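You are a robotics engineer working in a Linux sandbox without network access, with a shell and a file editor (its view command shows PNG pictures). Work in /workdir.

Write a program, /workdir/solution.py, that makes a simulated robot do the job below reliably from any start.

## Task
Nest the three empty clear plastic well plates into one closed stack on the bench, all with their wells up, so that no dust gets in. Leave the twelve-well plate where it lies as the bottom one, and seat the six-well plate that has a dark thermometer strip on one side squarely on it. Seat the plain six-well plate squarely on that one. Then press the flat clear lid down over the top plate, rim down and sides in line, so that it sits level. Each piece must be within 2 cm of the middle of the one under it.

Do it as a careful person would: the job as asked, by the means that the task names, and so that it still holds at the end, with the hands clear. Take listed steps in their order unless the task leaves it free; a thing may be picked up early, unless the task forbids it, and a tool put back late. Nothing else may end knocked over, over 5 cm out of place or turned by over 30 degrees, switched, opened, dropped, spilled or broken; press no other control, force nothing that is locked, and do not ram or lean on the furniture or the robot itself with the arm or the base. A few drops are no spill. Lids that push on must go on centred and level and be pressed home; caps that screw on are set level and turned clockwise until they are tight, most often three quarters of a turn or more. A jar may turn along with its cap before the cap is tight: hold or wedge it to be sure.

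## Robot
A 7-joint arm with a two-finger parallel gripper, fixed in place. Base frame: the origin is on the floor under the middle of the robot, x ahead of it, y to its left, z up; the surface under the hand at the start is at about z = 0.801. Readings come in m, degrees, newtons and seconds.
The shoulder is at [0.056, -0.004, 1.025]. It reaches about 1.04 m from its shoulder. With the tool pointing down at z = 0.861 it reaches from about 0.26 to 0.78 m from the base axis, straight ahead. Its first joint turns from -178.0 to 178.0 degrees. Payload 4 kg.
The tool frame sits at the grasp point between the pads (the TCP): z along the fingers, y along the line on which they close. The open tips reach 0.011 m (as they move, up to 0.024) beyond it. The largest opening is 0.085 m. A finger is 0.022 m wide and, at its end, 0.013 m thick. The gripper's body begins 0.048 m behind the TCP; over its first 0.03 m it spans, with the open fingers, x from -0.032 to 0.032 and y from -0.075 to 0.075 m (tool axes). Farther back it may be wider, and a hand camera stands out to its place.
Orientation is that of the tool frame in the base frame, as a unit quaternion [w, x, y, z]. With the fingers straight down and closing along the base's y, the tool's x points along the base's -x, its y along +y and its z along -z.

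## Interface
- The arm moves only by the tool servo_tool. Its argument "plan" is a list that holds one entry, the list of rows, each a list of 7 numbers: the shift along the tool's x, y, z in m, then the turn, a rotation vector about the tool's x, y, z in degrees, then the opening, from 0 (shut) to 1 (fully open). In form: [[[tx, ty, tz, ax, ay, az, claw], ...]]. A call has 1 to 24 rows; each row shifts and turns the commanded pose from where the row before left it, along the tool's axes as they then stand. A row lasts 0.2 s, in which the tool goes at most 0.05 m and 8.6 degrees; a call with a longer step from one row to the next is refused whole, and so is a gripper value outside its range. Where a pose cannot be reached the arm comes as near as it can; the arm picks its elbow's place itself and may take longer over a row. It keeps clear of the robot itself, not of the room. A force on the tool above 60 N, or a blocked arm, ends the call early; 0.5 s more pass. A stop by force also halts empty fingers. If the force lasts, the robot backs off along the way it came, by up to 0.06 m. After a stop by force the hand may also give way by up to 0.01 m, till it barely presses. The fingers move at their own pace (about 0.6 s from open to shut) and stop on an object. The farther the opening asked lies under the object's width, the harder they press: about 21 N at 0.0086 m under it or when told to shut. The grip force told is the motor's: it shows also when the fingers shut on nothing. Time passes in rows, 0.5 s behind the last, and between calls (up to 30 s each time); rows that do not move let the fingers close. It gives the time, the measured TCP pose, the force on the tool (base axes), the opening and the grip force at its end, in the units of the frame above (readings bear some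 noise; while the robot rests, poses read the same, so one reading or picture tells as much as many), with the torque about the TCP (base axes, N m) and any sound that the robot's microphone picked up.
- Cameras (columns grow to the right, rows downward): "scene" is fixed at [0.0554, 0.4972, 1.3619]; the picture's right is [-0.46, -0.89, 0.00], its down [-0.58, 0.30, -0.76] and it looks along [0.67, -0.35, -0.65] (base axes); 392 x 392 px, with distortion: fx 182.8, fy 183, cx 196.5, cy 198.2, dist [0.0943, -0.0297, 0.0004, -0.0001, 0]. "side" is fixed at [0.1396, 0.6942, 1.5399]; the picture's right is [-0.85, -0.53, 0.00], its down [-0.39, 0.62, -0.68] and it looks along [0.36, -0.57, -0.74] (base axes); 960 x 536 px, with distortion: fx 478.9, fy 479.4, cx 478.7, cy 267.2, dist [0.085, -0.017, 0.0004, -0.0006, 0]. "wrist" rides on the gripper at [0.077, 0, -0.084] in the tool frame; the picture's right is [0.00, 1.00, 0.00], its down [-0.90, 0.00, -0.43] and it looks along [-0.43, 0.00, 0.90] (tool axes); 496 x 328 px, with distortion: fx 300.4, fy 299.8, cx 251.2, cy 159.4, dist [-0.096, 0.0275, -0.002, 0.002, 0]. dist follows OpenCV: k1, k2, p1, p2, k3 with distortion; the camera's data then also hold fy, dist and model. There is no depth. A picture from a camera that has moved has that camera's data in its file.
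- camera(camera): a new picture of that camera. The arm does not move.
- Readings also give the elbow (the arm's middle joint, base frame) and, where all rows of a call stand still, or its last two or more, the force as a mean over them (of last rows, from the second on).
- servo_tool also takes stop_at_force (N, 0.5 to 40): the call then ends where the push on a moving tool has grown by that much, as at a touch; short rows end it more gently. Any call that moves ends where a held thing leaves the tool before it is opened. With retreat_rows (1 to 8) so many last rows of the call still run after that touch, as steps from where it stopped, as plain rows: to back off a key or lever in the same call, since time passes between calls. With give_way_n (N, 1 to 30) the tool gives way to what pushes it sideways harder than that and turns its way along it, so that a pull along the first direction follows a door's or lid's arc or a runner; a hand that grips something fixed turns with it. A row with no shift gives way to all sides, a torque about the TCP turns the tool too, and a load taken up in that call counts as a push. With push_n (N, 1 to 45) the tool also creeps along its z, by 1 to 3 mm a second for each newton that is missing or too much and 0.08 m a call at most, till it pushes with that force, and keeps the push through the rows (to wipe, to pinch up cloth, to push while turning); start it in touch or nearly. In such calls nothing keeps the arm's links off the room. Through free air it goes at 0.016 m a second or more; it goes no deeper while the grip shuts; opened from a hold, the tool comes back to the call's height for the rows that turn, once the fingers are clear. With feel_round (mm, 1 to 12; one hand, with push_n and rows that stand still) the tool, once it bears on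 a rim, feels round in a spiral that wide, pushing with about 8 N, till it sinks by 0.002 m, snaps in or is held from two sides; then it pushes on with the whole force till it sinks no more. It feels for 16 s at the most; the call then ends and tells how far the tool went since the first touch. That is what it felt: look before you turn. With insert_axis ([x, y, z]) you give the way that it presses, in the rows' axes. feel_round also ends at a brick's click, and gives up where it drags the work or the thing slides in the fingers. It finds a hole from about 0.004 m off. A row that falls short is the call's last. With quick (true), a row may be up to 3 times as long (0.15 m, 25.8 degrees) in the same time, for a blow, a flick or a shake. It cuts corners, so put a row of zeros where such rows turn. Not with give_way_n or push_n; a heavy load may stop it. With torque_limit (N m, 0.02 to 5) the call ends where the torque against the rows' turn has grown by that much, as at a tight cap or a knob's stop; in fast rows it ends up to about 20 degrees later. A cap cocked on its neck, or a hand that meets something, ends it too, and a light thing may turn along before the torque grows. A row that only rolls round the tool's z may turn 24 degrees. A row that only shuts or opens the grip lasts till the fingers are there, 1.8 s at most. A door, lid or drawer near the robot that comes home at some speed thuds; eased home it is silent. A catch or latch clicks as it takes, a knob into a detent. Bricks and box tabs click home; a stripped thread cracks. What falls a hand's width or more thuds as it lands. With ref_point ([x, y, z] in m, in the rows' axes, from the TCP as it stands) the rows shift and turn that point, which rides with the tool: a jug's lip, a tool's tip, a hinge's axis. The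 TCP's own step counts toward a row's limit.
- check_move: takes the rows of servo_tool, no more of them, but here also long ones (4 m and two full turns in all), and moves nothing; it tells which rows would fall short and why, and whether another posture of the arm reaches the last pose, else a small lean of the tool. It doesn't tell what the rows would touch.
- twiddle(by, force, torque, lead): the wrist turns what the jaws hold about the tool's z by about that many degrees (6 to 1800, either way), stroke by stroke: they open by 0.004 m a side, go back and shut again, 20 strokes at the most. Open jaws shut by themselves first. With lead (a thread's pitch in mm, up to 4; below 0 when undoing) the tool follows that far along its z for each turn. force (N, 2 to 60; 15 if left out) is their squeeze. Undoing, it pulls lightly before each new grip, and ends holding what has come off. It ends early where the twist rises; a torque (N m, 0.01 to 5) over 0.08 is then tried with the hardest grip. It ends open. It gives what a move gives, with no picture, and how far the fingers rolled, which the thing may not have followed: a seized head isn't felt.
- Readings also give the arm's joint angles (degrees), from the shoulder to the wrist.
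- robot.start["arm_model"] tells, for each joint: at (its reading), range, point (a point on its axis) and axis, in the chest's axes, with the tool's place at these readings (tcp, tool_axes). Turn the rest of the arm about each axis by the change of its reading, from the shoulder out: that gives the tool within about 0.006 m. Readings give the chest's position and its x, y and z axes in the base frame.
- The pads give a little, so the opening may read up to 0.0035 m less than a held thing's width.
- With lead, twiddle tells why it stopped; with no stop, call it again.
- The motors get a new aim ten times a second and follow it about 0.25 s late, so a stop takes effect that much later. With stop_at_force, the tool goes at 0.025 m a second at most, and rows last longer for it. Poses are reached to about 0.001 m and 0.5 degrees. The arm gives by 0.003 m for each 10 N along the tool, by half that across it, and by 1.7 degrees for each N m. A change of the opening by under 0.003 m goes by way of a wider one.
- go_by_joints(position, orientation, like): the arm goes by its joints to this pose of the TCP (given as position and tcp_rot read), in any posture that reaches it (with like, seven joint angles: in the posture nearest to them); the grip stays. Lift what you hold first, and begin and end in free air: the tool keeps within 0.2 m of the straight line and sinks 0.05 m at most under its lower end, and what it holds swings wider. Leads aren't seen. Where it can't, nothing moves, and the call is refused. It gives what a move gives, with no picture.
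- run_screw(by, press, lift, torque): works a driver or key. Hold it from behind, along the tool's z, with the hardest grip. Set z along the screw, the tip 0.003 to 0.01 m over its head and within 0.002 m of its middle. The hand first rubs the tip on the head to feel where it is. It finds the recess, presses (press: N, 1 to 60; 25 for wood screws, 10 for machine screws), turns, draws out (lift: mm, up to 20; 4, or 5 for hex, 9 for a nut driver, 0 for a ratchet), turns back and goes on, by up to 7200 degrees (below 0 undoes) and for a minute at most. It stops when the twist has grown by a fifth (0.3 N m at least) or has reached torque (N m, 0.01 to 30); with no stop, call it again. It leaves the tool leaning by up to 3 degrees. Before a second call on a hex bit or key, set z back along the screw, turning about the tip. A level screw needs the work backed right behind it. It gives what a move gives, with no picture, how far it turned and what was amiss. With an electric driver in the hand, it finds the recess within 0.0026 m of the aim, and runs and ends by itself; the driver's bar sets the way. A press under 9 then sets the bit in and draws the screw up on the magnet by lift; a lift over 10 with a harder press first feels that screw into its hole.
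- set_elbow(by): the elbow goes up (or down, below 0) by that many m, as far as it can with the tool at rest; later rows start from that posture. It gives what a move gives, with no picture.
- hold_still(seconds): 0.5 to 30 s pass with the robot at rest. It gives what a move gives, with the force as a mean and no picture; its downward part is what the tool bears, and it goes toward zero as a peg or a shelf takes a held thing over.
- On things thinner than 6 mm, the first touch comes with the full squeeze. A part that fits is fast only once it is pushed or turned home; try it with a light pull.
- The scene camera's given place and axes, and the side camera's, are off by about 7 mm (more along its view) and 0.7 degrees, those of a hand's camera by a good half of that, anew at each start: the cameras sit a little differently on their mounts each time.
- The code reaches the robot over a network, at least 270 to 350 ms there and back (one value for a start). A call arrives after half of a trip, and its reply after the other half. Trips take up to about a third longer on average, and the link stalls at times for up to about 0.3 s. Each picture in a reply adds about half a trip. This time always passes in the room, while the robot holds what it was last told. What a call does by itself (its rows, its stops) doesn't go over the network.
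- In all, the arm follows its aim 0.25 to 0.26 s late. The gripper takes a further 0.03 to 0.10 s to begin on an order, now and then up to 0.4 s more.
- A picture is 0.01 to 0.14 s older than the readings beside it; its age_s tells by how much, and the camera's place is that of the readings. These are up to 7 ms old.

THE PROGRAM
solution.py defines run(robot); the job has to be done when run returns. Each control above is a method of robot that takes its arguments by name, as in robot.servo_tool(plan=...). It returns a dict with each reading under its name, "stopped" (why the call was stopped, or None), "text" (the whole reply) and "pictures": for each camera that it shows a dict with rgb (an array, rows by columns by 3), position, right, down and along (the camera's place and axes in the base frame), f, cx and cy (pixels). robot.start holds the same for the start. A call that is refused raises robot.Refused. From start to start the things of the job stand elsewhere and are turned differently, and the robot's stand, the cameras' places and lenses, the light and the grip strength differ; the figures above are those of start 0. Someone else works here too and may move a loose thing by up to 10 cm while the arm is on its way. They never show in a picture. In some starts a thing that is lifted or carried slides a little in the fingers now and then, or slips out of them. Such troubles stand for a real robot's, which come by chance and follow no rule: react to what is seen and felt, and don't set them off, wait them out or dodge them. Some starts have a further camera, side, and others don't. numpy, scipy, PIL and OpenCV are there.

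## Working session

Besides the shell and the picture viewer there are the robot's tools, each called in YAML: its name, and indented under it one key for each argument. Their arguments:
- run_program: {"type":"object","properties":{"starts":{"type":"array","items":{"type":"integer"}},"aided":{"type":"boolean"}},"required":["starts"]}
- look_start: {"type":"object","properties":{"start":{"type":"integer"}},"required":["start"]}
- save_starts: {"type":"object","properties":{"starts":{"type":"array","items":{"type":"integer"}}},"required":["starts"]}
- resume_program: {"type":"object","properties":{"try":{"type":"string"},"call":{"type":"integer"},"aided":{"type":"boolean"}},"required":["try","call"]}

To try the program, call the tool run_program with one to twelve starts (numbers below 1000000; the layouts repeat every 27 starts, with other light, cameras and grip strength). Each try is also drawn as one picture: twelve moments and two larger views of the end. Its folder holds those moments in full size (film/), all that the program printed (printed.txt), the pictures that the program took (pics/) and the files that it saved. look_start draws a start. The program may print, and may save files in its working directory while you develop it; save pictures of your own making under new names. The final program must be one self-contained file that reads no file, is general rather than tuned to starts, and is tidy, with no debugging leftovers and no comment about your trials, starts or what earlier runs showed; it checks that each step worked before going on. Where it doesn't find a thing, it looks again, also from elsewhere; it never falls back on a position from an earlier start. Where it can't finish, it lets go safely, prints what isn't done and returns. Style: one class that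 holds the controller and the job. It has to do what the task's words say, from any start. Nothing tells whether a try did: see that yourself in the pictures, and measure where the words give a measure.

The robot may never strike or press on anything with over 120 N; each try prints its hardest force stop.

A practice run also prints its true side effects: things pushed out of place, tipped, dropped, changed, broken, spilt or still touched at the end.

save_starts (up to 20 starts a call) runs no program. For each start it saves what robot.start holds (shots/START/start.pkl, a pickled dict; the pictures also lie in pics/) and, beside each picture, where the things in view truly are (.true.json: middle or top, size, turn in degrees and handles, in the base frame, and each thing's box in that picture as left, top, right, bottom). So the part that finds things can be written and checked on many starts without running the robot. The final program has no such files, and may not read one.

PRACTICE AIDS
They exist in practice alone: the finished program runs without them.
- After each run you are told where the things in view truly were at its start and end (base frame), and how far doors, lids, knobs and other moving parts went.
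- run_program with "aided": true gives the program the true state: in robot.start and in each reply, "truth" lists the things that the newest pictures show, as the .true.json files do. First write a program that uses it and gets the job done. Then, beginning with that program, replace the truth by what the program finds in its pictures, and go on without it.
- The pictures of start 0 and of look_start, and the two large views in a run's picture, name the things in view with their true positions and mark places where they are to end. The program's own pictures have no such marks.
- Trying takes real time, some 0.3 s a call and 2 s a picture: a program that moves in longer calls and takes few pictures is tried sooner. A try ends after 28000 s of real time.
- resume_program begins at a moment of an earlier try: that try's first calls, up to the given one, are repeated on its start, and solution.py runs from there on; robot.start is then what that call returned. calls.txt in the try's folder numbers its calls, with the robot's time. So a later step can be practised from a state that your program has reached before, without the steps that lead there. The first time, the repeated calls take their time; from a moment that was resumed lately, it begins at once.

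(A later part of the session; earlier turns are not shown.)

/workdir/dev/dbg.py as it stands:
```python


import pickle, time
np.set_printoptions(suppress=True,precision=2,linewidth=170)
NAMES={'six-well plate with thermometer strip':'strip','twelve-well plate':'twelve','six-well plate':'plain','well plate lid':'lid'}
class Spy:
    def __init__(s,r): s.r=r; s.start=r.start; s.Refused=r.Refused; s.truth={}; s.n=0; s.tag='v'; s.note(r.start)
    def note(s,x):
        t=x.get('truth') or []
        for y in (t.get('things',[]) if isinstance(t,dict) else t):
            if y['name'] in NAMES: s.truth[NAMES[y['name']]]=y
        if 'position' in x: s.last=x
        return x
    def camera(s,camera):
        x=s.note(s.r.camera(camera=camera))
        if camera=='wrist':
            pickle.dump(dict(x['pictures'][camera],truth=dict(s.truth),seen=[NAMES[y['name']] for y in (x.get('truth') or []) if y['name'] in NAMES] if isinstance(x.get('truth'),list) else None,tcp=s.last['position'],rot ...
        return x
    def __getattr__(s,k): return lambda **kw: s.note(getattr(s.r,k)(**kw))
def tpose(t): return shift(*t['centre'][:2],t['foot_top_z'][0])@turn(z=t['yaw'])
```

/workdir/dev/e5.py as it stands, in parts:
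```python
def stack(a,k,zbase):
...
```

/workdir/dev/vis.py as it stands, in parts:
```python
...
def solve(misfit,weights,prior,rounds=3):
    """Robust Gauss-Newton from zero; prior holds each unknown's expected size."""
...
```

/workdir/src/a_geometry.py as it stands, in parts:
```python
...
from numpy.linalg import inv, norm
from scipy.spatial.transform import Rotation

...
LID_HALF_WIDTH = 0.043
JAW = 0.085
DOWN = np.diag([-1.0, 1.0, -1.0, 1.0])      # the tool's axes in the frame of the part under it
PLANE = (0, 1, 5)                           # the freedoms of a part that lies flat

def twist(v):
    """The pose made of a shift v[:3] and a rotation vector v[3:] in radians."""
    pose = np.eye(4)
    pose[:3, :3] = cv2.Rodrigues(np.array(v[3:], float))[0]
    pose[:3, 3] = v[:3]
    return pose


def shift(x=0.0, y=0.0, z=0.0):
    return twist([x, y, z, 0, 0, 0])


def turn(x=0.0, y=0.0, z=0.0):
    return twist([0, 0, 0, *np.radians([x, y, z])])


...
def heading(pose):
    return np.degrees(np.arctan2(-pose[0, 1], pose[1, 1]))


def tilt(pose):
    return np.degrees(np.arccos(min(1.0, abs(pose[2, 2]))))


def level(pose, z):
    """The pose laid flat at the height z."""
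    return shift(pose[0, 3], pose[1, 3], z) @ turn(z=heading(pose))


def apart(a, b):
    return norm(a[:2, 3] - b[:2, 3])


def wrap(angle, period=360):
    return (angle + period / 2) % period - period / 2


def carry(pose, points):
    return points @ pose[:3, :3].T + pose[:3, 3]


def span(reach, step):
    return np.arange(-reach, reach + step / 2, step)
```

```bash
cd /workdir; cat > src/b_vision.py <<'EOF'
# ---- the parts' edges: rows of point, tangent and outward normal (zero if seen from all sides) ----

def outline(half_x, half_y, z, sided):
    rows = []
    for axis, half, other in ((0, half_x, half_y), (1, half_y, half_x)):
        for along in np.linspace(0.004 - half, half - 0.004, int(half / 0.0015)):
            for sign in (-1, 1):
                point, tangent, normal = np.zeros((3, 3))
                point[[axis, 1 - axis, 2]] = along, sign * other, z
                tangent[axis], normal[1 - axis] = 1, sign * sided
                rows.append(np.r_[point, tangent, normal])
    return np.array(rows)


def plate_edges(columns, rows, pitch, radius):
    edges = [outline(0.0633, 0.04215, 0.0006, True), outline(0.0633, 0.04215, 0.0122, True),
             outline(0.0613, 0.04015, 0.0197, False)]
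    a = np.linspace(0, 2 * np.pi, int(2 * np.pi * radius / 0.003), endpoint=False)
    rim = np.c_[radius * np.cos(a), radius * np.sin(a), 0 * a + 0.0202, -np.sin(a), np.cos(a), np.zeros((len(a), 4))]
    for x in span((columns - 1) / 2, 1):
        edges += [rim + np.r_[x * pitch, y * pitch, np.zeros(7)] for y in span((rows - 1) / 2, 1)]
    return np.vstack(edges)


SIX_WELLS = plate_edges(3, 2, 0.03912, 0.018)
EDGES = {
    'twelve': plate_edges(4, 3, 0.02601, 0.01155),
    'strip': SIX_WELLS,
    'plain': SIX_WELLS,
    'lid': np.vstack([outline(0.0634, 0.0424, 0.0005, True), outline(0.0634, 0.0424, 0.0082, False),
                      outline(0.060, 0.039, 0.0094, False)]),
}


# ---- pictures ----

def sample(image, pixels):
    flat = pixels.reshape(-1, 2).astype(np.float32)
    padded = np.vstack([flat, np.zeros((-len(flat) % 256, 2), np.float32)]).reshape(-1, 256, 2)
    values = cv2.remap(image, padded, None, cv2.INTER_LINEAR, borderMode=cv2.BORDER_CONSTANT)
    return values.reshape(-1, *image.shape[2:])[:len(flat)].reshape(*pixels.shape[:-1], *image.shape[2:])


def doubled(normals):
    """Directions as vectors of twice their angle, so that opposite ones agree."""
    x, y = normals[..., 0], normals[..., 1]
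    return np.stack([x * x - y * y, 2 * x * y], -1)


def bright_lines(image):
    """The thin bright lines of a log-brightness image, as doubled normals of length up to 1."""
    soft, fine = (cv2.GaussianBlur(image, (0, 0), sigma) for sigma in (0.9, 0.6))
    xx, yy, xy = (cv2.Sobel(soft, cv2.CV_32F, *order, ksize=3) for order in ((2, 0), (0, 2), (1, 1)))
    angle = np.arctan2(-2 * xy, yy - xx) / 2
    normal = np.dstack([np.cos(angle), np.sin(angle)])
    pixels = np.dstack(np.indices(image.shape, np.float32)[::-1])
    beside = [cv2.remap(fine, pixels + side * normal, None, cv2.INTER_LINEAR, borderMode=cv2.BORDER_REPLICATE)
              for side in (-2, 2)]
    height = np.maximum(fine - np.maximum(*beside), 0)
    return doubled(normal) * (height ** 2 / (height ** 2 + 0.03 ** 2))[..., None]


def make_view(picture, mount_error):
    view = SimpleNamespace(focal=np.array([picture['f'], picture['fy']]), dist=picture['dist'],
                           centre=np.array([picture['cx'], picture['cy']]))
    axes = Rotation.from_matrix(np.c_[picture['right'], picture['down'], picture['along']])
    view.pose = twist([*picture['position'], *axes.as_rotvec()]) @ twist(mount_error)
    view.grey = picture['rgb'].astype(np.float32).mean(2)
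    log = np.log(view.grey + 20)
    view.smooth = cv2.GaussianBlur(log, (0, 0), 0.6)
    box = np.ones((9, 9), np.uint8)
    fingers = cv2.morphologyEx(np.uint8(view.grey < 0.55 * np.percentile(view.grey, 75)), cv2.MORPH_OPEN, box)
    view.free = np.pad(np.float32(1 - cv2.dilate(fingers, box))[3:-3, 3:-3], 3)
    view.lines = bright_lines(log) * view.free[..., None]
    return view


def project(view, points, mount_error=(0,) * 6):
    local = carry(inv(view.pose @ twist(mount_error)), points)
    x, y = (np.clip(local[..., i] / np.maximum(local[..., 2], 1e-3), -1.3, 1.3) for i in (0, 1))
    k1, k2, p1, p2 = view.dist[:4]
    r2 = x * x + y * y
    radial = 1 + k1 * r2 + k2 * r2 * r2
    bent = [x * radial + 2 * p1 * x * y + p2 * (r2 + 2 * x * x), y * radial + p1 * (r2 + 2 * y * y) + 2 * p2 * x * y]
    return np.stack(bent, -1) * view.focal + view.centre


# ---- fitting edges to pictures ----

def shown(view, edges, pose):
    """The edge points that face the camera, with their pixels and their normals in the picture."""
    ray = carry(inv(pose), view.pose[:3, 3]) - edges[:, :3]
    edges = edges[(edges[:, 6:] * ray).sum(1) >= 0.12 * norm(edges[:, 6:], axis=1) * norm(ray, axis=1)]
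    pixels = project(view, carry(pose, edges[:, :3]))
    along = project(view, carry(pose, edges[:, :3] + 1e-3 * edges[:, 3:6])) - pixels
    along /= norm(along, axis=1, keepdims=True) + 1e-9
    return edges[:, :3], pixels, along[:, ::-1] * [-1, 1]


def score(view, edges, pose):
    """How well the picture's bright lines bear out the pose, from about 0 to 1."""
    _, pixels, normals = shown(view, edges, pose)
    seen = max(sample(view.free, pixels).sum(), 0.55 * len(pixels))
    return (sample(view.lines, pixels) * doubled(normals)).sum() / seen


def scan(view, edges, pose, changes, blur):
    """The best pose on a grid of small changes, given as values for some of a twist's six entries."""
    grid = np.stack(np.meshgrid(*changes.values(), indexing='ij'), -1).reshape(-1, len(changes))
    every = max(1, len(edges) * len(grid) // 1500000) | 1
    points, pixels, normals = (a[::every] for a in shown(view, edges, pose))
    slopes = [(project(view, carry(pose @ twist(1e-4 * np.eye(6)[i]), points)) - pixels) / 1e-4 for i in changes]
    moved = np.float32(pixels) + np.tensordot(np.float32(grid), np.float32(slopes), 1)
    found = sample(cv2.GaussianBlur(view.lines, (0, 0), blur), moved).reshape(len(grid), -1)
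    best = np.zeros(6)
    best[list(changes)] = grid[np.argmax(found @ np.float32(doubled(normals).ravel()))]
    return pose @ twist(best)


def match(view, edges, pose, reach):
    """For each edge point, the sub-pixel place of the bright line next to it, its normal and a weight."""
    points, pixels, normals = shown(view, edges, pose)
    offsets, rows = span(reach + 2, 0.25), np.arange(len(points))
    across = pixels[:, None] + offsets[:, None] * normals[:, None]
    along = (normals[:, ::-1] * [1, -1])[:, None]
    profile = sum(sample(view.smooth, across + side * along) for side in (-1.2, 0, 1.2)) / 3
    profile = cv2.GaussianBlur(profile, (7, 1), 1.4, sigmaY=0.01)
    left, middle, right, offsets = profile[:, :-16], profile[:, 8:-8], profile[:, 16:], offsets[8:-8]
    peak, last = 2 * middle - left - right, len(offsets) - 2
    best = np.argmax(np.minimum(peak, 0.25) + 0.05 * peak - 0.03 * (offsets / reach) ** 2, 1)
    for _ in range(4):
        best = np.clip(best, 1, last)
        best += np.argmax([peak[rows, best + k] for k in (-1, 0, 1)], 0) - 1
    good = (best >= 1) & (best <= last)
    best = np.clip(best, 1, last)
    a, b, c = (peak[rows, best + k] for k in (-1, 0, 1))
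    offset = offsets[best] + 0.125 * np.clip((a - c) / np.minimum(a - 2 * b + c, -1e-6), -1, 1)
    found = pixels + offset[:, None] * normals
    left, middle, right = left[rows, best], middle[rows, best], right[rows, best]
    height = middle - np.maximum(left, right)
    good &= (height > 0.012) & (sample(view.free, found) > 0.99)
    weights = np.clip(height / 0.05, 0, 1) / (1 + ((left - right) / 0.2) ** 2)
    return points[good], found[good], normals[good], weights[good]


def adjust(views, edges, poses, reach, sizes, apply):
    """One robust least-squares step. apply turns the unknowns, of these sizes, into a pose and a mount error."""
    matches = [match(view, edges, pose, reach) for view, pose in zip(views, poses)]

    def misfit(unknowns):
        pose, mount_error = apply(unknowns)
        return np.concatenate([((project(view, carry(pose, points), mount_error) - found) * normals).sum(1)
                               for view, (points, found, normals, _) in zip(views, matches)])

    weights, step = np.concatenate([m[3] for m in matches]), np.zeros(len(sizes))
    misses = misfit(step)
    slopes = np.stack([(misfit(1e-5 * unit) - misses) / 1e-5 for unit in np.eye(len(sizes))], 1)
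    for _ in range(6):
        trust = weights / (1 + ((misses + slopes @ step) / 0.5) ** 2)
        step = -np.linalg.solve(slopes.T @ (slopes * trust[:, None]) + np.diag(np.power(sizes, -2.0)),
                                slopes.T @ (trust * misses))
    return apply(step)


def refine(view, edges, pose, freedoms=range(6)):
    sizes = np.full(6, 1e-7)
    sizes[list(freedoms)] = np.repeat([0.01, 0.1], 3)[list(freedoms)]
    for reach in (2, 1.5, 1.25):
        pose, _ = adjust([view], edges, [pose], reach, sizes, lambda x: (pose @ twist(x), np.zeros(6)))
    return pose


def locate(view, edges, pose, reach=0.008, swing=0.08):
    """The pose of a part that lies near the given one, in the same plane."""
    pose = scan(view, edges, pose, {0: span(reach, 0.001), 1: span(reach, 0.001), 5: span(swing, 0.02)}, 0.8)
    return refine(view, edges, pose, PLANE)


def locate_freely(view, edges, pose, reach=0.005, heights=span(0.006, 0.0015), lean=0.04):
    """The same for a part that may also lie higher, lower or tilted."""
    pose = scan(view, edges, pose, {0: span(reach, 0.001), 1: span(reach, 0.001), 2: heights,
                                    5: span(0.04, 0.02)}, 1.0)
    pose = scan(view, edges, pose, {0: span(0.001, 0.001), 1: span(0.001, 0.001), 2: span(0.0015, 0.0015),
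                                    3: span(lean, 0.02), 4: span(lean, 0.02)}, 0.7)
    return refine(view, edges, pose)


def spot(view, edges, z):
    """Search a whole picture for parts of one kind that stand at the height z; gives (score, pose) pairs."""
    cell, half = 0.0015, 54
    top = edges[(edges[:, 6:] == 0).all(1)]
    ahead = view.pose[:3, 2] / -view.pose[2, 2] * (view.pose[2, 3] - z)
    middle = view.pose[:2, 3] + 1.2 * ahead[:2]
    steps = span(int(1.1 * norm(ahead) / cell), 1) * cell
    ground = np.dstack([*np.meshgrid(middle[0] + steps, middle[1] + steps),
                        np.full((len(steps),) * 2, z + top[:, 2].mean())])
    pixels = project(view, ground)
    lines = sample(cv2.GaussianBlur(view.lines, (0, 0), 0.6), pixels)
    angle = np.arctan2(lines[..., 1], lines[..., 0]) / 2
    normal = np.dstack([np.cos(angle), np.sin(angle)])
    normal = np.dstack([(np.gradient(pixels, axis=axis) * normal).sum(2) for axis in (1, 0)])
    field = np.float32(doubled(normal / (norm(normal, axis=2, keepdims=True) + 1e-9)) * norm(lines, axis=2)[..., None])
    field = cv2.GaussianBlur(field, (0, 0), 0.8) - cv2.GaussianBlur(field, (0, 0), 3.5)
    field = np.pad(field, ((half, half), (half, half), (0, 0)))
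    best, best_yaw = np.zeros((2, len(steps), len(steps)), np.float32)
    for yaw in range(0, 180, 3):
        pattern = np.zeros((2 * half + 1, 2 * half + 1, 2), np.float32)
        column, row = np.rint(carry(turn(z=yaw), top[:, :3])[:, :2] / cell + half).astype(int).T
        np.add.at(pattern, (row, column), doubled(carry(turn(z=yaw + 90), top[:, 3:6])))
        response = cv2.matchTemplate(field, pattern, cv2.TM_CCORR)
        best_yaw[response > best] = yaw
        best = np.maximum(best, response)
    found = []
    for _ in range(4):
        row, column = np.unravel_index(best.argmax(), best.shape)
        cv2.circle(best, (int(column), int(row)), 8, 0, -1)
        pose = locate(view, edges, shift(*ground[row, column, :2], z) @ turn(z=best_yaw[row, column]), 0.003, 0.04)
        found.append((score(view, edges, pose), pose))
    return sorted(found, key=lambda item: -item[0])


def calibrate(views, edges, pose):
    """The error of the camera's given place on the hand, from several views of one plate on the bench."""
    poses = [locate_freely(view, edges, locate(view, edges, pose, 0.012), heights=span(0.009, 0.0015), lean=0.02)
             for view in views]
    mount_error = np.zeros(6)
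    for reach in (1.5, 1.5, 1.25):
        pose, change = adjust(views, edges, poses, reach, np.repeat([0.004, 0.008, 0.1, 0.0005, 0.005, 1], [3, 3, 2, 1, 2, 1]),
                              lambda x: (pose @ twist(x[6:]), x[:6]))
        for view in views:
            view.pose = view.pose @ twist(change)
        poses, mount_error = [pose] * len(views), mount_error + change
    return mount_error, pose


EOF
cat > dev/off.py <<'EOF'
import pickle,glob,sys,time,json
exec(open('src/a_geometry.py').read()); exec(open('src/b_vision.py').read()); exec(open('dev/dbg.py').read())
def xy(T): return np.array([T[0,3]*1000,T[1,3]*1000,T[2,3]*1000,heading(T),tilt(T)])
def load(f): return pickle.load(open(f,'rb'))
def draw(P,V,items,k=2):
    im=cv2.resize(P['rgb'][...,::-1],None,fx=k,fy=k,interpolation=cv2.INTER_CUBIC)
    for (E,T),col in zip(items,[(0,0,255),(255,0,0),(0,160,0),(255,0,255),(0,200,200)]*4):
        for u in shown(V,E,T)[1]: cv2.circle(im,tuple(np.round((u+.5)*k-.5).astype(int).tolist()),1,col,-1)
    return im
def getcal(d):
    Ps=[load(f) for f in sorted(glob.glob(d+'/*_cal.pkl'))]; Vs=[make_view(P,np.zeros(6)) for P in Ps]
    T=level(tpose(Ps[-1]['truth']['twelve']),0.8); cal,T2=calibrate(Vs,EDGES['twelve'],T@twist([.003,-.002,0,0,0,.01]))
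    print(d,'cal',cal[:3]*1000,np.degrees(cal[3:]),'pose-truth',xy(T2)-xy(T),np.array([score(V,EDGES['twelve'],T2) for V in Vs])); return cal
EOF
cat > dev/t5.py <<'EOF'
exec(open('dev/off.py').read())
for d in sys.argv[1:]:
    t=time.time(); cal=getcal(d); print('t',time.time()-t)
    truth=load(sorted(glob.glob(d+'/*.pkl'))[-1])['truth']; TP={k:tpose(v) for k,v in truth.items()}
    for f in sorted(glob.glob(d+'/*.pkl')):
        P=load(f); V=make_view(P,np.zeros(6) if f[-6:-4] in('in','ut','ng') and 'ain' not in f else cal); out=f.split('/')[-1][:-4].ljust(11); t=time.time()
        for kind,names in (('twelve',['twelve']),('plain',['plain','strip']),('lid',['lid'])):
            fo=spot(V,EDGES[kind],0.8); o=''; fp=0
            for n in names:
                vis=sample(V.free,shown(V,EDGES[n],TP[n])[1]).mean()
                hit=[s for s,T in fo if apart(T,TP[n])<0.012 and abs(wrap(heading(T)-heading(TP[n]),180))<5]
                if vis>0.4 or hit: o+=' %s v%.1f %s'%(n[:2],vis,'%.2f'%max(hit) if hit else 'MISS')
            fp=max([s for s,T in fo if min(apart(T,TP[n]) for n in TP)>0.07]+[0])
            fo2=max([s for s,T in fo if min(apart(T,TP[n]) for n in TP)<=0.07 and min(apart(T,TP[n]) for n in names)>0.012]+[0])
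            out+=' |%-26s fp %.2f %.2f'%(o,fp,fo2)
        print(out,'%.1fs'%(time.time()-t))
EOF
python3 dev/t5.py runs/016_start14
```

```text
runs/016_start14 cal [-2.89 -1.49 -3.76] [ 0.25  0.69 -0.26] pose-truth [ 0.36  0.91 -0.07  0.56  0.2 ] [0.88 0.71 0.71 0.79]
t 0.9196081161499023
000_in      | tw v1.0 0.45              fp 0.00 0.27 | st v0.7 0.37              fp 0.00 0.30 |                           fp 0.21 0.00 7.3s
001_in      | tw v0.3 0.44              fp 0.00 0.33 | pl v0.4 0.26              fp 0.05 0.29 |                           fp 0.12 0.00 6.8s
002_in      |                           fp 0.02 0.00 |                           fp 0.02 0.00 |                           fp 0.01 0.00 7.1s
003_in      |                           fp 0.02 0.00 |                           fp 0.02 0.00 |                           fp 0.09 0.00 7.5s
004_out     |                           fp 0.05 0.00 |                           fp 0.06 0.00 |                           fp 0.15 0.00 7.3s
005_out     |                           fp 0.03 0.00 |                           fp 0.02 0.00 |                           fp 0.04 0.00 7.3s
006_out     |                           fp 0.06 0.00 |                           fp 0.06 0.00 | li v0.6 MISS              fp 0.09 0.00 7.2s
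007_out     |                           fp 0.00 0.22 | pl v0.7 0.54              fp 0.00 0.29 | li v1.0 MISS              fp 0.19 0.32 7.2s
008_out     |                           fp 0.11 0.16 | pl v1.0 0.47              fp 0.00 0.31 | li v0.4 MISS              fp 0.22 0.00 7.6s
009_out     |                           fp 0.07 0.23 | pl v0.7 0.44 st v1.0 0.47 fp 0.00 0.33 |                           fp 0.33 0.35 7.5s
010_out     | tw v0.6 0.74              fp 0.00 0.49 | st v1.0 0.70              fp 0.00 0.44 |                           fp 0.23 0.46 7.4s
011_ring    | tw v1.0 0.51              fp 0.00 0.35 | st v1.0 0.44              fp 0.00 0.33 |                           fp 0.14 0.00 20.4s
012_ring    | tw v0.8 0.48              fp 0.00 0.33 | pl v1.0 MISS st v0.6 0.55 fp 0.00 0.34 |                           fp 0.08 0.37 20.3s
013_ring    |                           fp 0.02 0.08 | pl v0.9 0.27              fp 0.00 0.17 |                           fp 0.04 0.00 20.2s
014_ring    |                           fp 0.04 0.05 | pl v0.2 0.15              fp 0.02 0.12 | li v0.7 MISS              fp 0.08 0.00 20.2s
015_ring    |                           fp 0.00 0.10 |                           fp 0.08 0.12 | li v0.3 0.33              fp 0.09 0.34 19.3s
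016_ring    |                           fp 0.03 0.00 |                           fp 0.03 0.00 |                           fp 0.03 0.00 21.5s
017_cal     | tw v1.0 0.88              fp 0.00 0.52 | st v0.4 0.50              fp 0.00 0.46 |                           fp 0.00 0.29 3.9s
018_cal     | tw v1.0 0.71              fp 0.00 0.51 | st v0.9 0.74              fp 0.00 0.53 |                           fp 0.00 0.33 5.3s
019_cal     | tw v1.0 0.72              fp 0.00 0.56 |                           fp 0.00 0.32 |                           fp 0.00 0.36 4.4s
020_cal     | tw v1.0 0.79              fp 0.00 0.49 |                           fp 0.00 0.28 |                           fp 0.00 0.24 4.2s
021_twelve  | tw v1.0 0.70              fp 0.00 0.59 |                           fp 0.00 0.23 |                           fp 0.00 0.32 4.0s
022_strip   | tw v0.4 0.62              fp 0.00 0.30 | st v1.0 0.70              fp 0.00 0.59 |                           fp 0.00 0.41 4.0s
023_strip2  | tw v0.9 0.72              fp 0.00 0.67 | st v0.9 0.71              fp 0.00 0.48 |                           fp 0.00 0.37 5.2s
024_plain   |                           fp 0.00 0.26 | pl v1.0 0.86              fp 0.00 0.64 |                           fp 0.00 0.39 4.9s
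025_plain2  |                           fp 0.10 0.29 | pl v1.0 0.78              fp 0.00 0.49 |                           fp 0.00 0.39 5.1s
026_lid     |                           fp 0.00 0.10 |                           fp 0.00 0.12 | li v0.9 0.39              fp 0.00 0.26 4.1s
```

```bash
cd /workdir; cat > dev/t6.py <<'EOF'
exec(open('dev/off.py').read())
fs=['runs/016_start14/007_out.pkl','runs/016_start14/026_lid.pkl','runs/016_start20/004_out.pkl']
ims=[]
for f in fs:
    P=load(f); V=make_view(P,np.zeros(6)); a=cv2.resize(P['rgb'][...,::-1],None,fx=1.5,fy=1.5,interpolation=cv2.INTER_CUBIC)
    b=cv2.resize(np.uint8(255*norm(V.lines,axis=2)),None,fx=1.5,fy=1.5); ims.append(np.hstack([a,np.dstack([b]*3)]))
cv2.imwrite('v/a.png',np.vstack(ims))
EOF
python3 dev/t6.py
```

```text
(no output)
```

View /workdir/v/a.png

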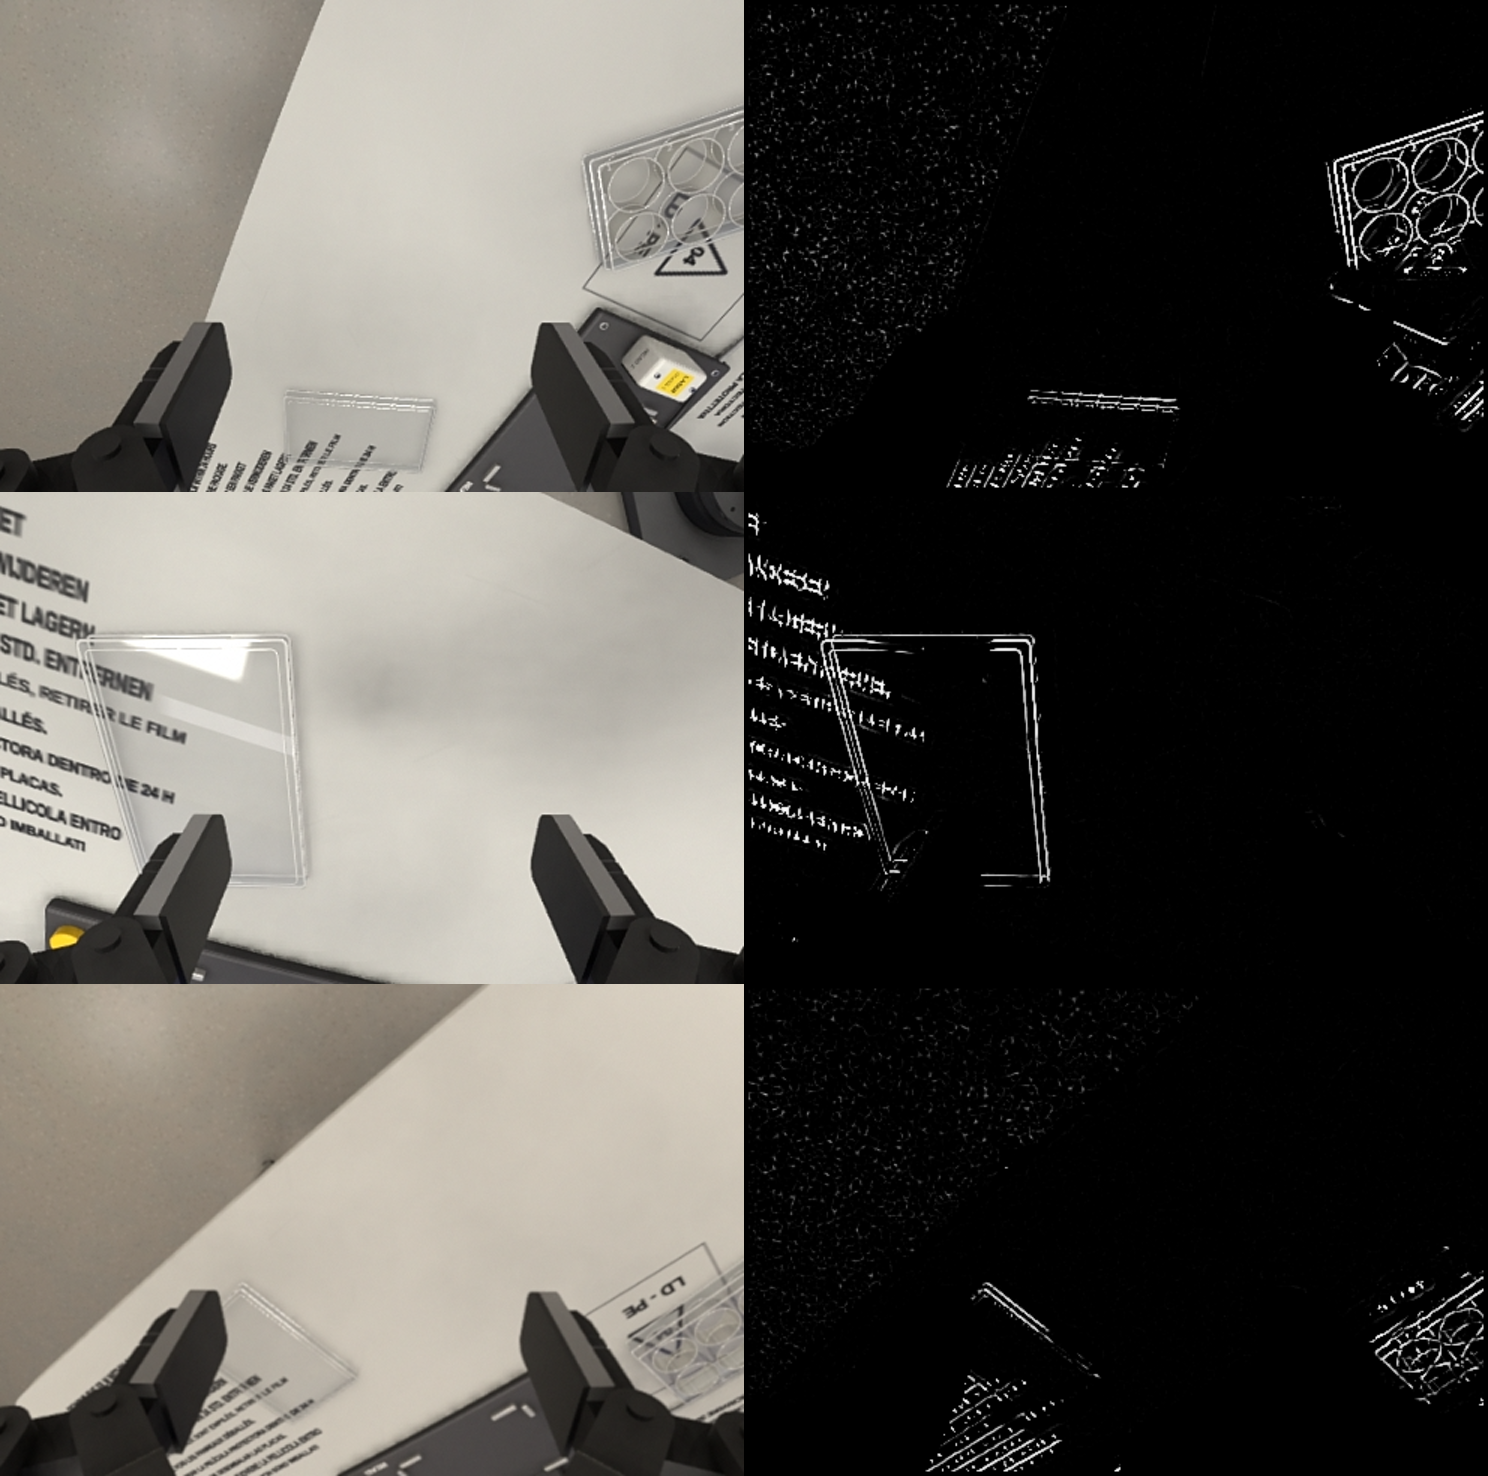

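```bash
cd /workdir; python3 - <<'EOF'
s=open('src/b_vision.py').read()
a=s.index('def spot('); b=s.index('def calibrate(')
new='''# ---- searching a whole picture ----

def ground(view, pixels, z):
    """Where the pixels' rays meet the level z, as complex numbers x + iy."""
    rays = cv2.undistortPoints(((pixels - view.centre) / view.focal)[:, None], np.eye(3), np.array(view.dist))[:, 0]
    rays = np.c_[rays, np.ones(len(rays))] @ view.pose[:3, :3].T
    points = view.pose[:2, 3] + rays[:, :2] * (z - view.pose[2, 3]) / np.minimum(rays[:, 2:], -0.05)
    return points @ [1, 1j]


def spectrum(places, weights, blur):
    """The Fourier transform of weights dropped at these places on the search grid, smoothed."""
    grid = np.zeros((GRID, GRID), np.complex64)
    np.add.at(grid, (np.rint(places.imag / CELL).astype(int) % GRID, np.rint(places.real / CELL).astype(int) % GRID),
              weights)
    return fft2(grid) * blur


def votes(view, field, order, z, middle):
    """A field of edge normals (order 1) or doubled ones (order 2) in a picture, laid on the level z."""
    rows, columns = np.nonzero(norm(field, axis=2) > 0.03)
    rows, columns = np.r_[rows, 0], np.r_[columns, 0]
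    values, pixels = field[rows, columns] @ [1, 1j], np.c_[columns, rows]
    angle = np.angle(values) / order
    places = ground(view, pixels, z)
    along = ground(view, pixels + np.c_[-np.sin(angle), np.cos(angle)], z) - places
    weights = abs(values) * abs(along) / CELL * np.exp(1j * order * np.angle(1j * along))
    weights[abs(places - middle) > CELL * GRID / 2 - 0.03] = 0
    return spectrum(places - middle, weights, 1)


def tint_edges(view):
    """The faint steps in brightness on the white bench, with its print taken away."""
    paper = cv2.morphologyEx(cv2.medianBlur(view.smooth, 3), cv2.MORPH_CLOSE, np.ones((7, 7), np.uint8))
    white = cv2.erode(np.uint8(paper > np.percentile(paper, 80) - 0.25), np.ones((9, 9), np.uint8))
    paper = cv2.GaussianBlur(paper, (0, 0), 1.2)
    slope = np.dstack(np.gradient(paper)[::-1])
    size = norm(slope, axis=2)
    return slope * (white * view.free * size / (size ** 2 + 0.008 ** 2) / 2)[..., None]


def spot(view, name, z):
    """Search a picture for one kind of part standing at the height z; gives (score, pose) pairs, best first."""
    edges = EDGES[name]
    top = edges[norm(edges[:, 6:], axis=1) == 0]
    middle = ground(view, view.centre[None] + [0, 40], z)[0]
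    frequency = np.hypot(*np.meshgrid(*[np.fft.fftfreq(GRID)] * 2))
    narrow, wide, broad = (np.float32(np.exp(-2 * (np.pi * sigma * frequency) ** 2)) for sigma in (0.9, 1.5, 4))
    cues = [(top, 2, votes(view, view.lines * view.faint[..., None], 2, z + top[:, 2].mean(), middle) * (narrow - broad))]
    if name == 'lid':
        cues.append((outline(0.065, 0.044, 0, True), 1, votes(view, tint_edges(view), 1, z + 0.004, middle) * wide))
    best, best_yaw = np.zeros((2, GRID, GRID), np.float32)
    for yaw in range(0, 180, 4):
        spin, total = np.exp(1j * np.radians(yaw)), 0
        for points, order, seen in cues:
            normals = points[:, 6:8] @ [1, 1j] if order == 1 else points[:, 3:5] @ [1j, -1]
            pattern = spectrum(points[:, :2] @ [1, 1j] * spin, (normals * spin) ** order / len(points), 1)
            total = total + seen * pattern.conj()
        response = np.fft.fftshift(ifft2(total).real)
        best_yaw[response > best] = yaw
        best = np.maximum(best, response)
    found = []
    for _ in range(4):
        row, column = np.unravel_index(best.argmax(), best.shape)
        rough = best.max()
        cv2.circle(best, (int(column), int(row)), 7, 0, -1)
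        x, y = np.array([middle.real, middle.imag]) + (np.array([column, row]) - GRID // 2) * CELL
        pose = locate(view, edges, shift(x, y, z) @ turn(z=best_yaw[row, column]), 0.004, 0.06)
        found.append((score(view, edges, pose), pose, rough))
    return sorted(found, key=lambda item: -item[0])


'''
s=s[:a]+new+s[b:]
s=s.replace("    view.lines = bright_lines(log) * view.free[..., None]\n","    view.lines = bright_lines(log) * view.free[..., None]\n    contrast = cv2.morphologyEx(view.smooth, cv2.MORPH_CLOSE, box) - cv2.erode(view.smooth, box[:5, :5])\n    view.faint = 1 / (1 + (contrast / 0.45) ** 4)\n")
open('src/b_vision.py','w').write(s)
s=open('src/a_geometry.py').read()
s=s.replace("from scipy.spatial","from scipy.fft import fft2, ifft2\nfrom scipy.spatial").replace("JAW = 0.085\n","JAW = 0.085\nGRID, CELL = 384, 0.002     # the search grid on the bench\n")
open('src/a_geometry.py','w').write(s)
EOF
cat > dev/t5.py <<'EOF'
exec(open('dev/off.py').read())
for d in sys.argv[1:]:
    t=time.time(); cal=getcal(d)
    truth=load(sorted(glob.glob(d+'/*.pkl'))[-1])['truth']; TP={k:tpose(v) for k,v in truth.items()}
    for f in sorted(glob.glob(d+'/*.pkl')):
        if 'cal' in f or '2.pkl' in f: continue
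        P=load(f); V=make_view(P,np.zeros(6) if f[-6:-4] in('in','ut','ng') and 'ain' not in f else cal); out=f.split('/')[-1][:-4].ljust(8)[:8]; t=time.time(); any_=False
        for kind,names in (('twelve',['twelve']),('plain',['plain','strip']),('lid',['lid'])):
            fo=spot(V,kind,0.8); o=''
            for n in names:
                vis=sample(V.free,shown(V,EDGES[n],TP[n])[1]).mean()
                hit=[(s,r) for s,T,r in fo if apart(T,TP[n])<0.012 and abs(wrap(heading(T)-heading(TP[n]),180))<5]
                if vis>0.5 or hit: o+=' %s%.1f %s'%(n[:1],vis,'%.2f/%.2f'%max(hit) if hit else 'MISS'); any_=True
            fp=np.max([(s,r) for s,T,r in fo if min(apart(T,TP[n]) for n in TP)>0.07]+[(0,0)],0)
            out+=' |%s fp %.2f/%.2f'%(o,*fp); any_|=fp.max()>0.25
        if any_: print(out)
    print('%.1fs'%(time.time()-t))
EOF
python3 dev/t5.py runs/016_start14 runs/016_start20 runs/016_start2
```

```text
runs/016_start14 cal [-2.89 -1.49 -3.76] [ 0.25  0.69 -0.26] pose-truth [ 0.36  0.91 -0.07  0.56  0.2 ] [0.88 0.71 0.71 0.79]
000_in   | t1.0 0.45/0.21 fp 0.00/0.00 | s0.7 0.37/0.09 fp 0.00/0.00 | fp 0.00/0.00
001_in   | t0.3 0.44/0.10 fp 0.00/0.00 | fp 0.00/0.00 | fp 0.00/0.00
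006_out  | fp 0.03/0.01 | fp 0.03/0.01 | l0.6 0.09/0.18 fp 0.01/0.14
007_out  | fp 0.00/0.00 | p0.7 0.54/0.16 fp 0.00/0.00 | l1.0 0.25/0.24 fp 0.00/0.00
008_out  | fp 0.00/0.00 | p1.0 0.47/0.16 fp 0.00/0.00 | fp 0.00/0.00
009_out  | fp 0.11/0.06 | p0.7 MISS s1.0 0.47/0.24 fp 0.00/0.00 | fp 0.00/0.00
010_out  | t0.6 0.74/0.28 fp 0.00/0.00 | s1.0 0.70/0.24 fp 0.00/0.00 | fp 0.00/0.00
011_ring | t1.0 0.51/0.21 fp 0.00/0.00 | s1.0 0.44/0.14 fp 0.00/0.00 | fp 0.00/0.00
012_ring | t0.8 0.48/0.20 fp 0.00/0.00 | p1.0 MISS s0.6 0.55/0.21 fp 0.00/0.00 | fp 0.00/0.00
013_ring | fp 0.00/0.00 | p0.9 0.27/0.08 fp 0.00/0.00 | fp 0.08/0.23
014_ring | fp 0.05/0.03 | p0.2 0.15/0.05 fp 0.09/0.04 | l0.7 0.12/0.18 fp 0.05/0.15
021_twel | t1.0 0.70/0.35 fp 0.00/0.00 | fp 0.00/0.00 | fp 0.00/0.00
022_stri | t0.4 0.62/0.10 fp 0.00/0.00 | s1.0 0.70/0.29 fp 0.00/0.00 | fp 0.00/0.00
024_plai | fp 0.00/0.00 | p1.0 0.86/0.37 fp 0.00/0.00 | fp 0.00/0.00
026_lid  | fp 0.00/0.00 | fp 0.00/0.00 | l0.9 0.39/0.36 fp 0.00/0.00
2.0s
runs/016_start20 cal [ 2.3   1.16 -6.87] [-0.24 -0.37 -0.07] pose-truth [ 0.21 -0.54 -0.12  0.38  0.22] [0.77 0.55 0.65 0.72]
001_in   | t0.7 0.38/0.21 fp 0.00/0.00 | s0.5 0.32/0.08 fp 0.00/0.00 | fp 0.00/0.00
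002_in   | t1.0 0.35/0.25 fp 0.00/0.00 | s0.8 0.33/0.12 fp 0.00/0.00 | fp 0.00/0.00
003_in   | t0.9 0.39/0.17 fp 0.00/0.00 | fp 0.00/0.00 | fp 0.01/0.24
004_out  | fp 0.00/0.00 | p0.6 0.35/0.08 fp 0.00/0.00 | l0.7 0.15/0.21 fp 0.00/0.00
005_out  | fp 0.00/0.00 | p0.9 0.34/0.15 fp 0.00/0.00 | fp 0.00/0.22
006_out  | fp 0.07/0.06 | p1.0 0.37/0.20 s1.0 0.35/0.19 fp 0.00/0.00 | fp 0.08/0.22
007_out  | fp 0.00/0.00 | s0.9 0.45/0.27 fp 0.00/0.00 | fp 0.00/0.00
008_out  | fp 0.08/0.03 | s0.2 0.26/0.05 fp 0.10/0.04 | fp 0.14/0.14
014_ring | t0.6 0.51/0.16 fp 0.00/0.00 | s0.3 0.37/0.12 fp 0.00/0.00 | fp 0.00/0.00
015_ring | t1.0 0.32/0.17 fp 0.00/0.00 | s1.0 0.27/0.12 fp 0.00/0.00 | fp 0.00/0.00
016_ring | t1.0 0.32/0.14 fp 0.00/0.00 | p1.0 0.35/0.17 s1.0 MISS fp 0.00/0.00 | fp 0.00/0.27
021_twel | t1.0 0.71/0.37 fp 0.00/0.00 | fp 0.00/0.00 | fp 0.00/0.00
022_stri | fp 0.00/0.00 | s0.9 0.66/0.35 fp 0.00/0.00 | fp 0.27/0.24
024_plai | fp 0.00/0.00 | p1.0 0.53/0.32 fp 0.00/0.00 | fp 0.24/0.22
026_lid  | fp 0.00/0.00 | fp 0.00/0.00 | l0.9 0.44/0.30 fp 0.00/0.00
1.9s
runs/016_start2 cal [-0.82 -1.94 -0.82] [0.62 0.05 0.18] pose-truth [-1.27 -0.19  0.04  0.18  0.29] [0.59 0.62 0.6  0.7 ]
000_in   | t0.6 0.44/0.10 fp 0.00/0.00 | fp 0.09/0.04 | fp 0.00/0.00
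001_in   | t1.0 0.36/0.15 fp 0.00/0.00 | p0.5 MISS fp 0.00/0.00 | fp 0.00/0.00
002_in   | t0.8 0.64/0.24 fp 0.00/0.00 | fp 0.00/0.00 | fp 0.00/0.00
006_out  | fp 0.03/0.03 | fp 0.04/0.03 | l1.0 0.15/0.21 fp 0.07/0.16
007_out  | t0.2 0.35/0.11 fp 0.00/0.00 | p1.0 0.48/0.20 fp 0.00/0.00 | l0.8 MISS fp 0.00/0.00
008_out  | t0.7 0.63/0.27 fp 0.00/0.00 | p1.0 0.36/0.12 fp 0.00/0.00 | fp 0.00/0.00
009_out  | fp 0.00/0.00 | p0.8 MISS s1.0 0.62/0.24 fp 0.00/0.00 | fp 0.00/0.23
010_out  | fp 0.12/0.05 | s1.0 0.60/0.23 fp 0.00/0.00 | fp 0.01/0.16
011_ring | fp 0.08/0.04 | s0.8 0.45/0.14 fp 0.00/0.00 | fp 0.00/0.17
012_ring | t0.6 0.28/0.06 fp 0.00/0.00 | p0.8 MISS s0.7 0.61/0.19 fp 0.00/0.00 | fp 0.00/0.00
013_ring | t1.0 0.37/0.17 fp 0.00/0.00 | p1.0 0.36/0.10 fp 0.00/0.00 | fp 0.00/0.00
014_ring | t1.0 0.51/0.31 fp 0.00/0.00 | p0.6 0.51/0.15 fp 0.00/0.00 | l0.8 MISS fp 0.00/0.00
015_ring | fp 0.00/0.00 | fp 0.00/0.00 | l1.0 0.17/0.25 fp 0.00/0.00
021_twel | t1.0 0.80/0.43 fp 0.00/0.00 | fp 0.00/0.00 | fp 0.00/0.00
022_stri | fp 0.00/0.00 | s1.0 0.68/0.30 fp 0.00/0.00 | fp 0.00/0.00
024_plai | fp 0.00/0.00 | p1.0 0.81/0.36 fp 0.00/0.00 | fp 0.00/0.00
026_lid  | fp 0.00/0.00 | fp 0.00/0.00 | l1.0 0.58/0.50 fp 0.00/0.00
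1.7s
```

```bash
cd /workdir; cat > dev/t7.py <<'EOF'
exec(open('dev/off.py').read())
def tint(V,T):
    paper=cv2.morphologyEx(cv2.medianBlur(V.smooth,3),cv2.MORPH_CLOSE,np.ones((7,7),np.uint8)); white=np.percentile(paper,80)
    E=outline(.064,.043,.004,True); o=[]
    pi,po=(project(V,carry(T,E[:,:3]+d*E[:,6:])) for d in (-.008,.008))
    ok=(sample(V.free,pi)>.99)&(sample(V.free,po)>.99); a,b=sample(paper,pi),sample(paper,po)
    for n in ([1,0],[-1,0],[0,1],[0,-1]):
        m=(E[:,6:8]@n>.5); k=m&ok
        o.append(np.median((b-a)[k]) if k.sum()>0.25*m.sum() else np.nan)
    return np.array(o)*100, np.median(a[ok])-white if ok.any() else 0
for d in sys.argv[1:]:
    truth=load(sorted(glob.glob(d+'/*.pkl'))[-1])['truth']; TP={k:tpose(v) for k,v in truth.items()}
    for f in sorted(glob.glob(d+'/*.pkl')):
        if 'cal' in f or '2.pkl' in f: continue
        P=load(f); V=make_view(P,np.zeros(6))
        for s,T,r in spot(V,'lid',0.8):
            true=apart(T,TP['lid'])<0.012 and abs(wrap(heading(T)-heading(TP['lid']),180))<6
            if true or (r>0.17 and min(apart(T,TP[n]) for n in TP)>0.09):
                t,w=tint(V,T); print('TRUE ' if true else 'false',f[-20:-4],'%.2f %.2f'%(s,r),t.round(0),'%.2f'%w,'r %.2f'%norm(T[:2,3]-[.06,0]))
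EOF
python3 dev/t7.py runs/016_start14 runs/016_start20 runs/016_start2 | sort
```

```text
TRUE  6_start2/006_out 0.15 0.21 [  4.   6. -19.   8.] -0.07 r 0.65
TRUE  6_start2/026_lid 0.43 0.51 [4. 8. 8. 8.] -0.12 r 0.65
TRUE  _start14/006_out 0.09 0.18 [nan nan  6. 11.] -0.07 r 0.76
TRUE  _start14/007_out 0.09 0.29 [ 8. 11.  2. 12.] -0.15 r 0.77
TRUE  _start14/007_out 0.25 0.24 [10.  7. -0.  8.] -0.14 r 0.77
TRUE  _start14/026_lid 0.31 0.36 [10.  3.  6. 13.] -0.10 r 0.76
TRUE  _start2/015_ring 0.08 0.19 [ 2. -3.  6.  8.] -0.07 r 0.65
TRUE  _start2/015_ring 0.17 0.25 [-22.   8.   6.   8.] -0.08 r 0.65
TRUE  _start20/004_out 0.09 0.16 [10. nan  4. 11.] -0.10 r 0.74
TRUE  _start20/004_out 0.15 0.21 [ 9. nan  3. 11.] -0.10 r 0.74
TRUE  _start20/026_lid 0.32 0.32 [12. -2.  6.  9.] -0.12 r 0.74
TRUE  start14/014_ring 0.12 0.18 [ 8. nan  3.  9.] -0.14 r 0.76
false 6_start14/002_in 0.00 0.19 [-1. -0.  6. 35.] -0.46 r 0.35
false 6_start14/002_in 0.00 0.19 [-1. -7.  6. 43.] -0.45 r 0.37
false 6_start14/002_in 0.00 0.19 [nan -0.  7. 41.] -0.46 r 0.32
false 6_start14/002_in 0.01 0.19 [nan -1.  6. 37.] -0.45 r 0.33
false 6_start2/005_out 0.00 0.19 [-1. -0.  1. 25.] -0.21 r 0.69
false 6_start2/005_out 0.00 0.19 [-2.  0.  1. 25.] -0.21 r 0.70
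false 6_start2/005_out 0.01 0.21 [ 5.  0.  1. 25.] -0.21 r 0.67
false 6_start2/005_out 0.02 0.19 [-11.   0.   1.  25.] -0.21 r 0.65
false 6_start2/009_out 0.00 0.23 [ 1. 10.  0.  6.] -0.05 r 0.46
false 6_start20/003_in 0.01 0.24 [-1.  8.  1.  6.] -0.08 r 0.35
false _start20/005_out 0.00 0.22 [nan  8. -1.  9.] -0.06 r 0.45
false _start20/006_out 0.08 0.22 [  2. -10.  15. -25.] -0.17 r 0.60
false _start20/009_out -0.05 0.17 [-0.  0. 20. -1.] 0.00 r 0.56
false _start20/009_out 0.01 0.21 [-1. 21. 22. -1.] -0.16 r 0.57
false _start20/009_out 0.08 0.20 [-1.  1. -5.  6.] -0.03 r 0.63
false _start20/009_out 0.09 0.17 [ 7. -3. -1.  2.] -0.08 r 0.60
false _start20/010_out 0.02 0.20 [  1.   4. -18.  11.] -0.06 r 0.63
false start14/013_ring -0.06 0.23 [-0.  5.  4. -0.] 0.02 r 0.41
false start14/013_ring 0.03 0.20 [nan  4.  4. -3.] 0.01 r 0.43
false start14/013_ring 0.03 0.21 [-0. 10. -0.  5.] -0.04 r 0.43
false start14/015_ring 0.00 0.22 [-1.  1.  2. 47.] -0.13 r 0.51
false start14/015_ring 0.00 0.22 [-2.  2.  2. 46.] -0.14 r 0.50
false start14/015_ring 0.00 0.23 [ 1. -1.  3. 39.] -0.14 r 0.58
false start14/015_ring 0.00 0.23 [ 2. -1.  4. 46.] -0.13 r 0.56
false start20/011_ring -0.00 0.17 [ 2. 20. 21. nan] 0.03 r 0.57
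false start20/011_ring 0.00 0.17 [-1.  1.  0. 25.] -0.03 r 0.54
false start20/011_ring 0.01 0.18 [-1. -0.  0. 25.] -0.02 r 0.51
false start20/011_ring 0.01 0.19 [-0. nan -0. 25.] -0.03 r 0.46
false start20/012_ring 0.01 0.20 [-0.  0. -4. 10.] -0.01 r 0.63
false start20/012_ring 0.02 0.17 [-43.  -1.  -3.  10.] -0.01 r 0.64
false start20/012_ring 0.09 0.17 [11.  3.  0.  1.] -0.03 r 0.60
false start20/016_ring -0.01 0.27 [-9. 12. 13.  0.] -0.11 r 0.36
```

```bash
cd /workdir; cat > dev/t8.py <<'EOF'
exec(open('dev/off.py').read())
rows=[]
for d in sys.argv[1:]:
    cal=getcal(d); row=[]
    for k in ('strip','plain'):
        for f in sorted(glob.glob(d+f'/*_{k}*.pkl')):
            P=load(f); V=make_view(P,cal); T=locate_freely(V,EDGES[k],level(tpose(P['truth'][k]),.8))
            x,z=np.meshgrid(span(.07,.0004),np.arange(.024,-.004,-.0004)); o=[]
            for sy in (-1,1):
                u=project(V,carry(T,np.dstack([x,0*x+sy*.043,z]))); im=sample(P['rgb'][...,::-1].copy(),u).copy()
                e=carry(inv(T),V.pose[:3,3]); cv2.putText(im,'%s %.0f %.0f'%(k,(e[1]*sy-.043)*1e3,e[2]*1e3),(2,10),0,.35,(0,0,255)); o.append(im)
            row.append(np.vstack(o+[o[0][:4]*0]))
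    rows.append(np.hstack(row))
cv2.imwrite('v/a.png',np.vstack(rows))
EOF
python3 dev/t8.py runs/016_start14 runs/016_start20 runs/016_start2 >/dev/null
```

```text
(no output)
```

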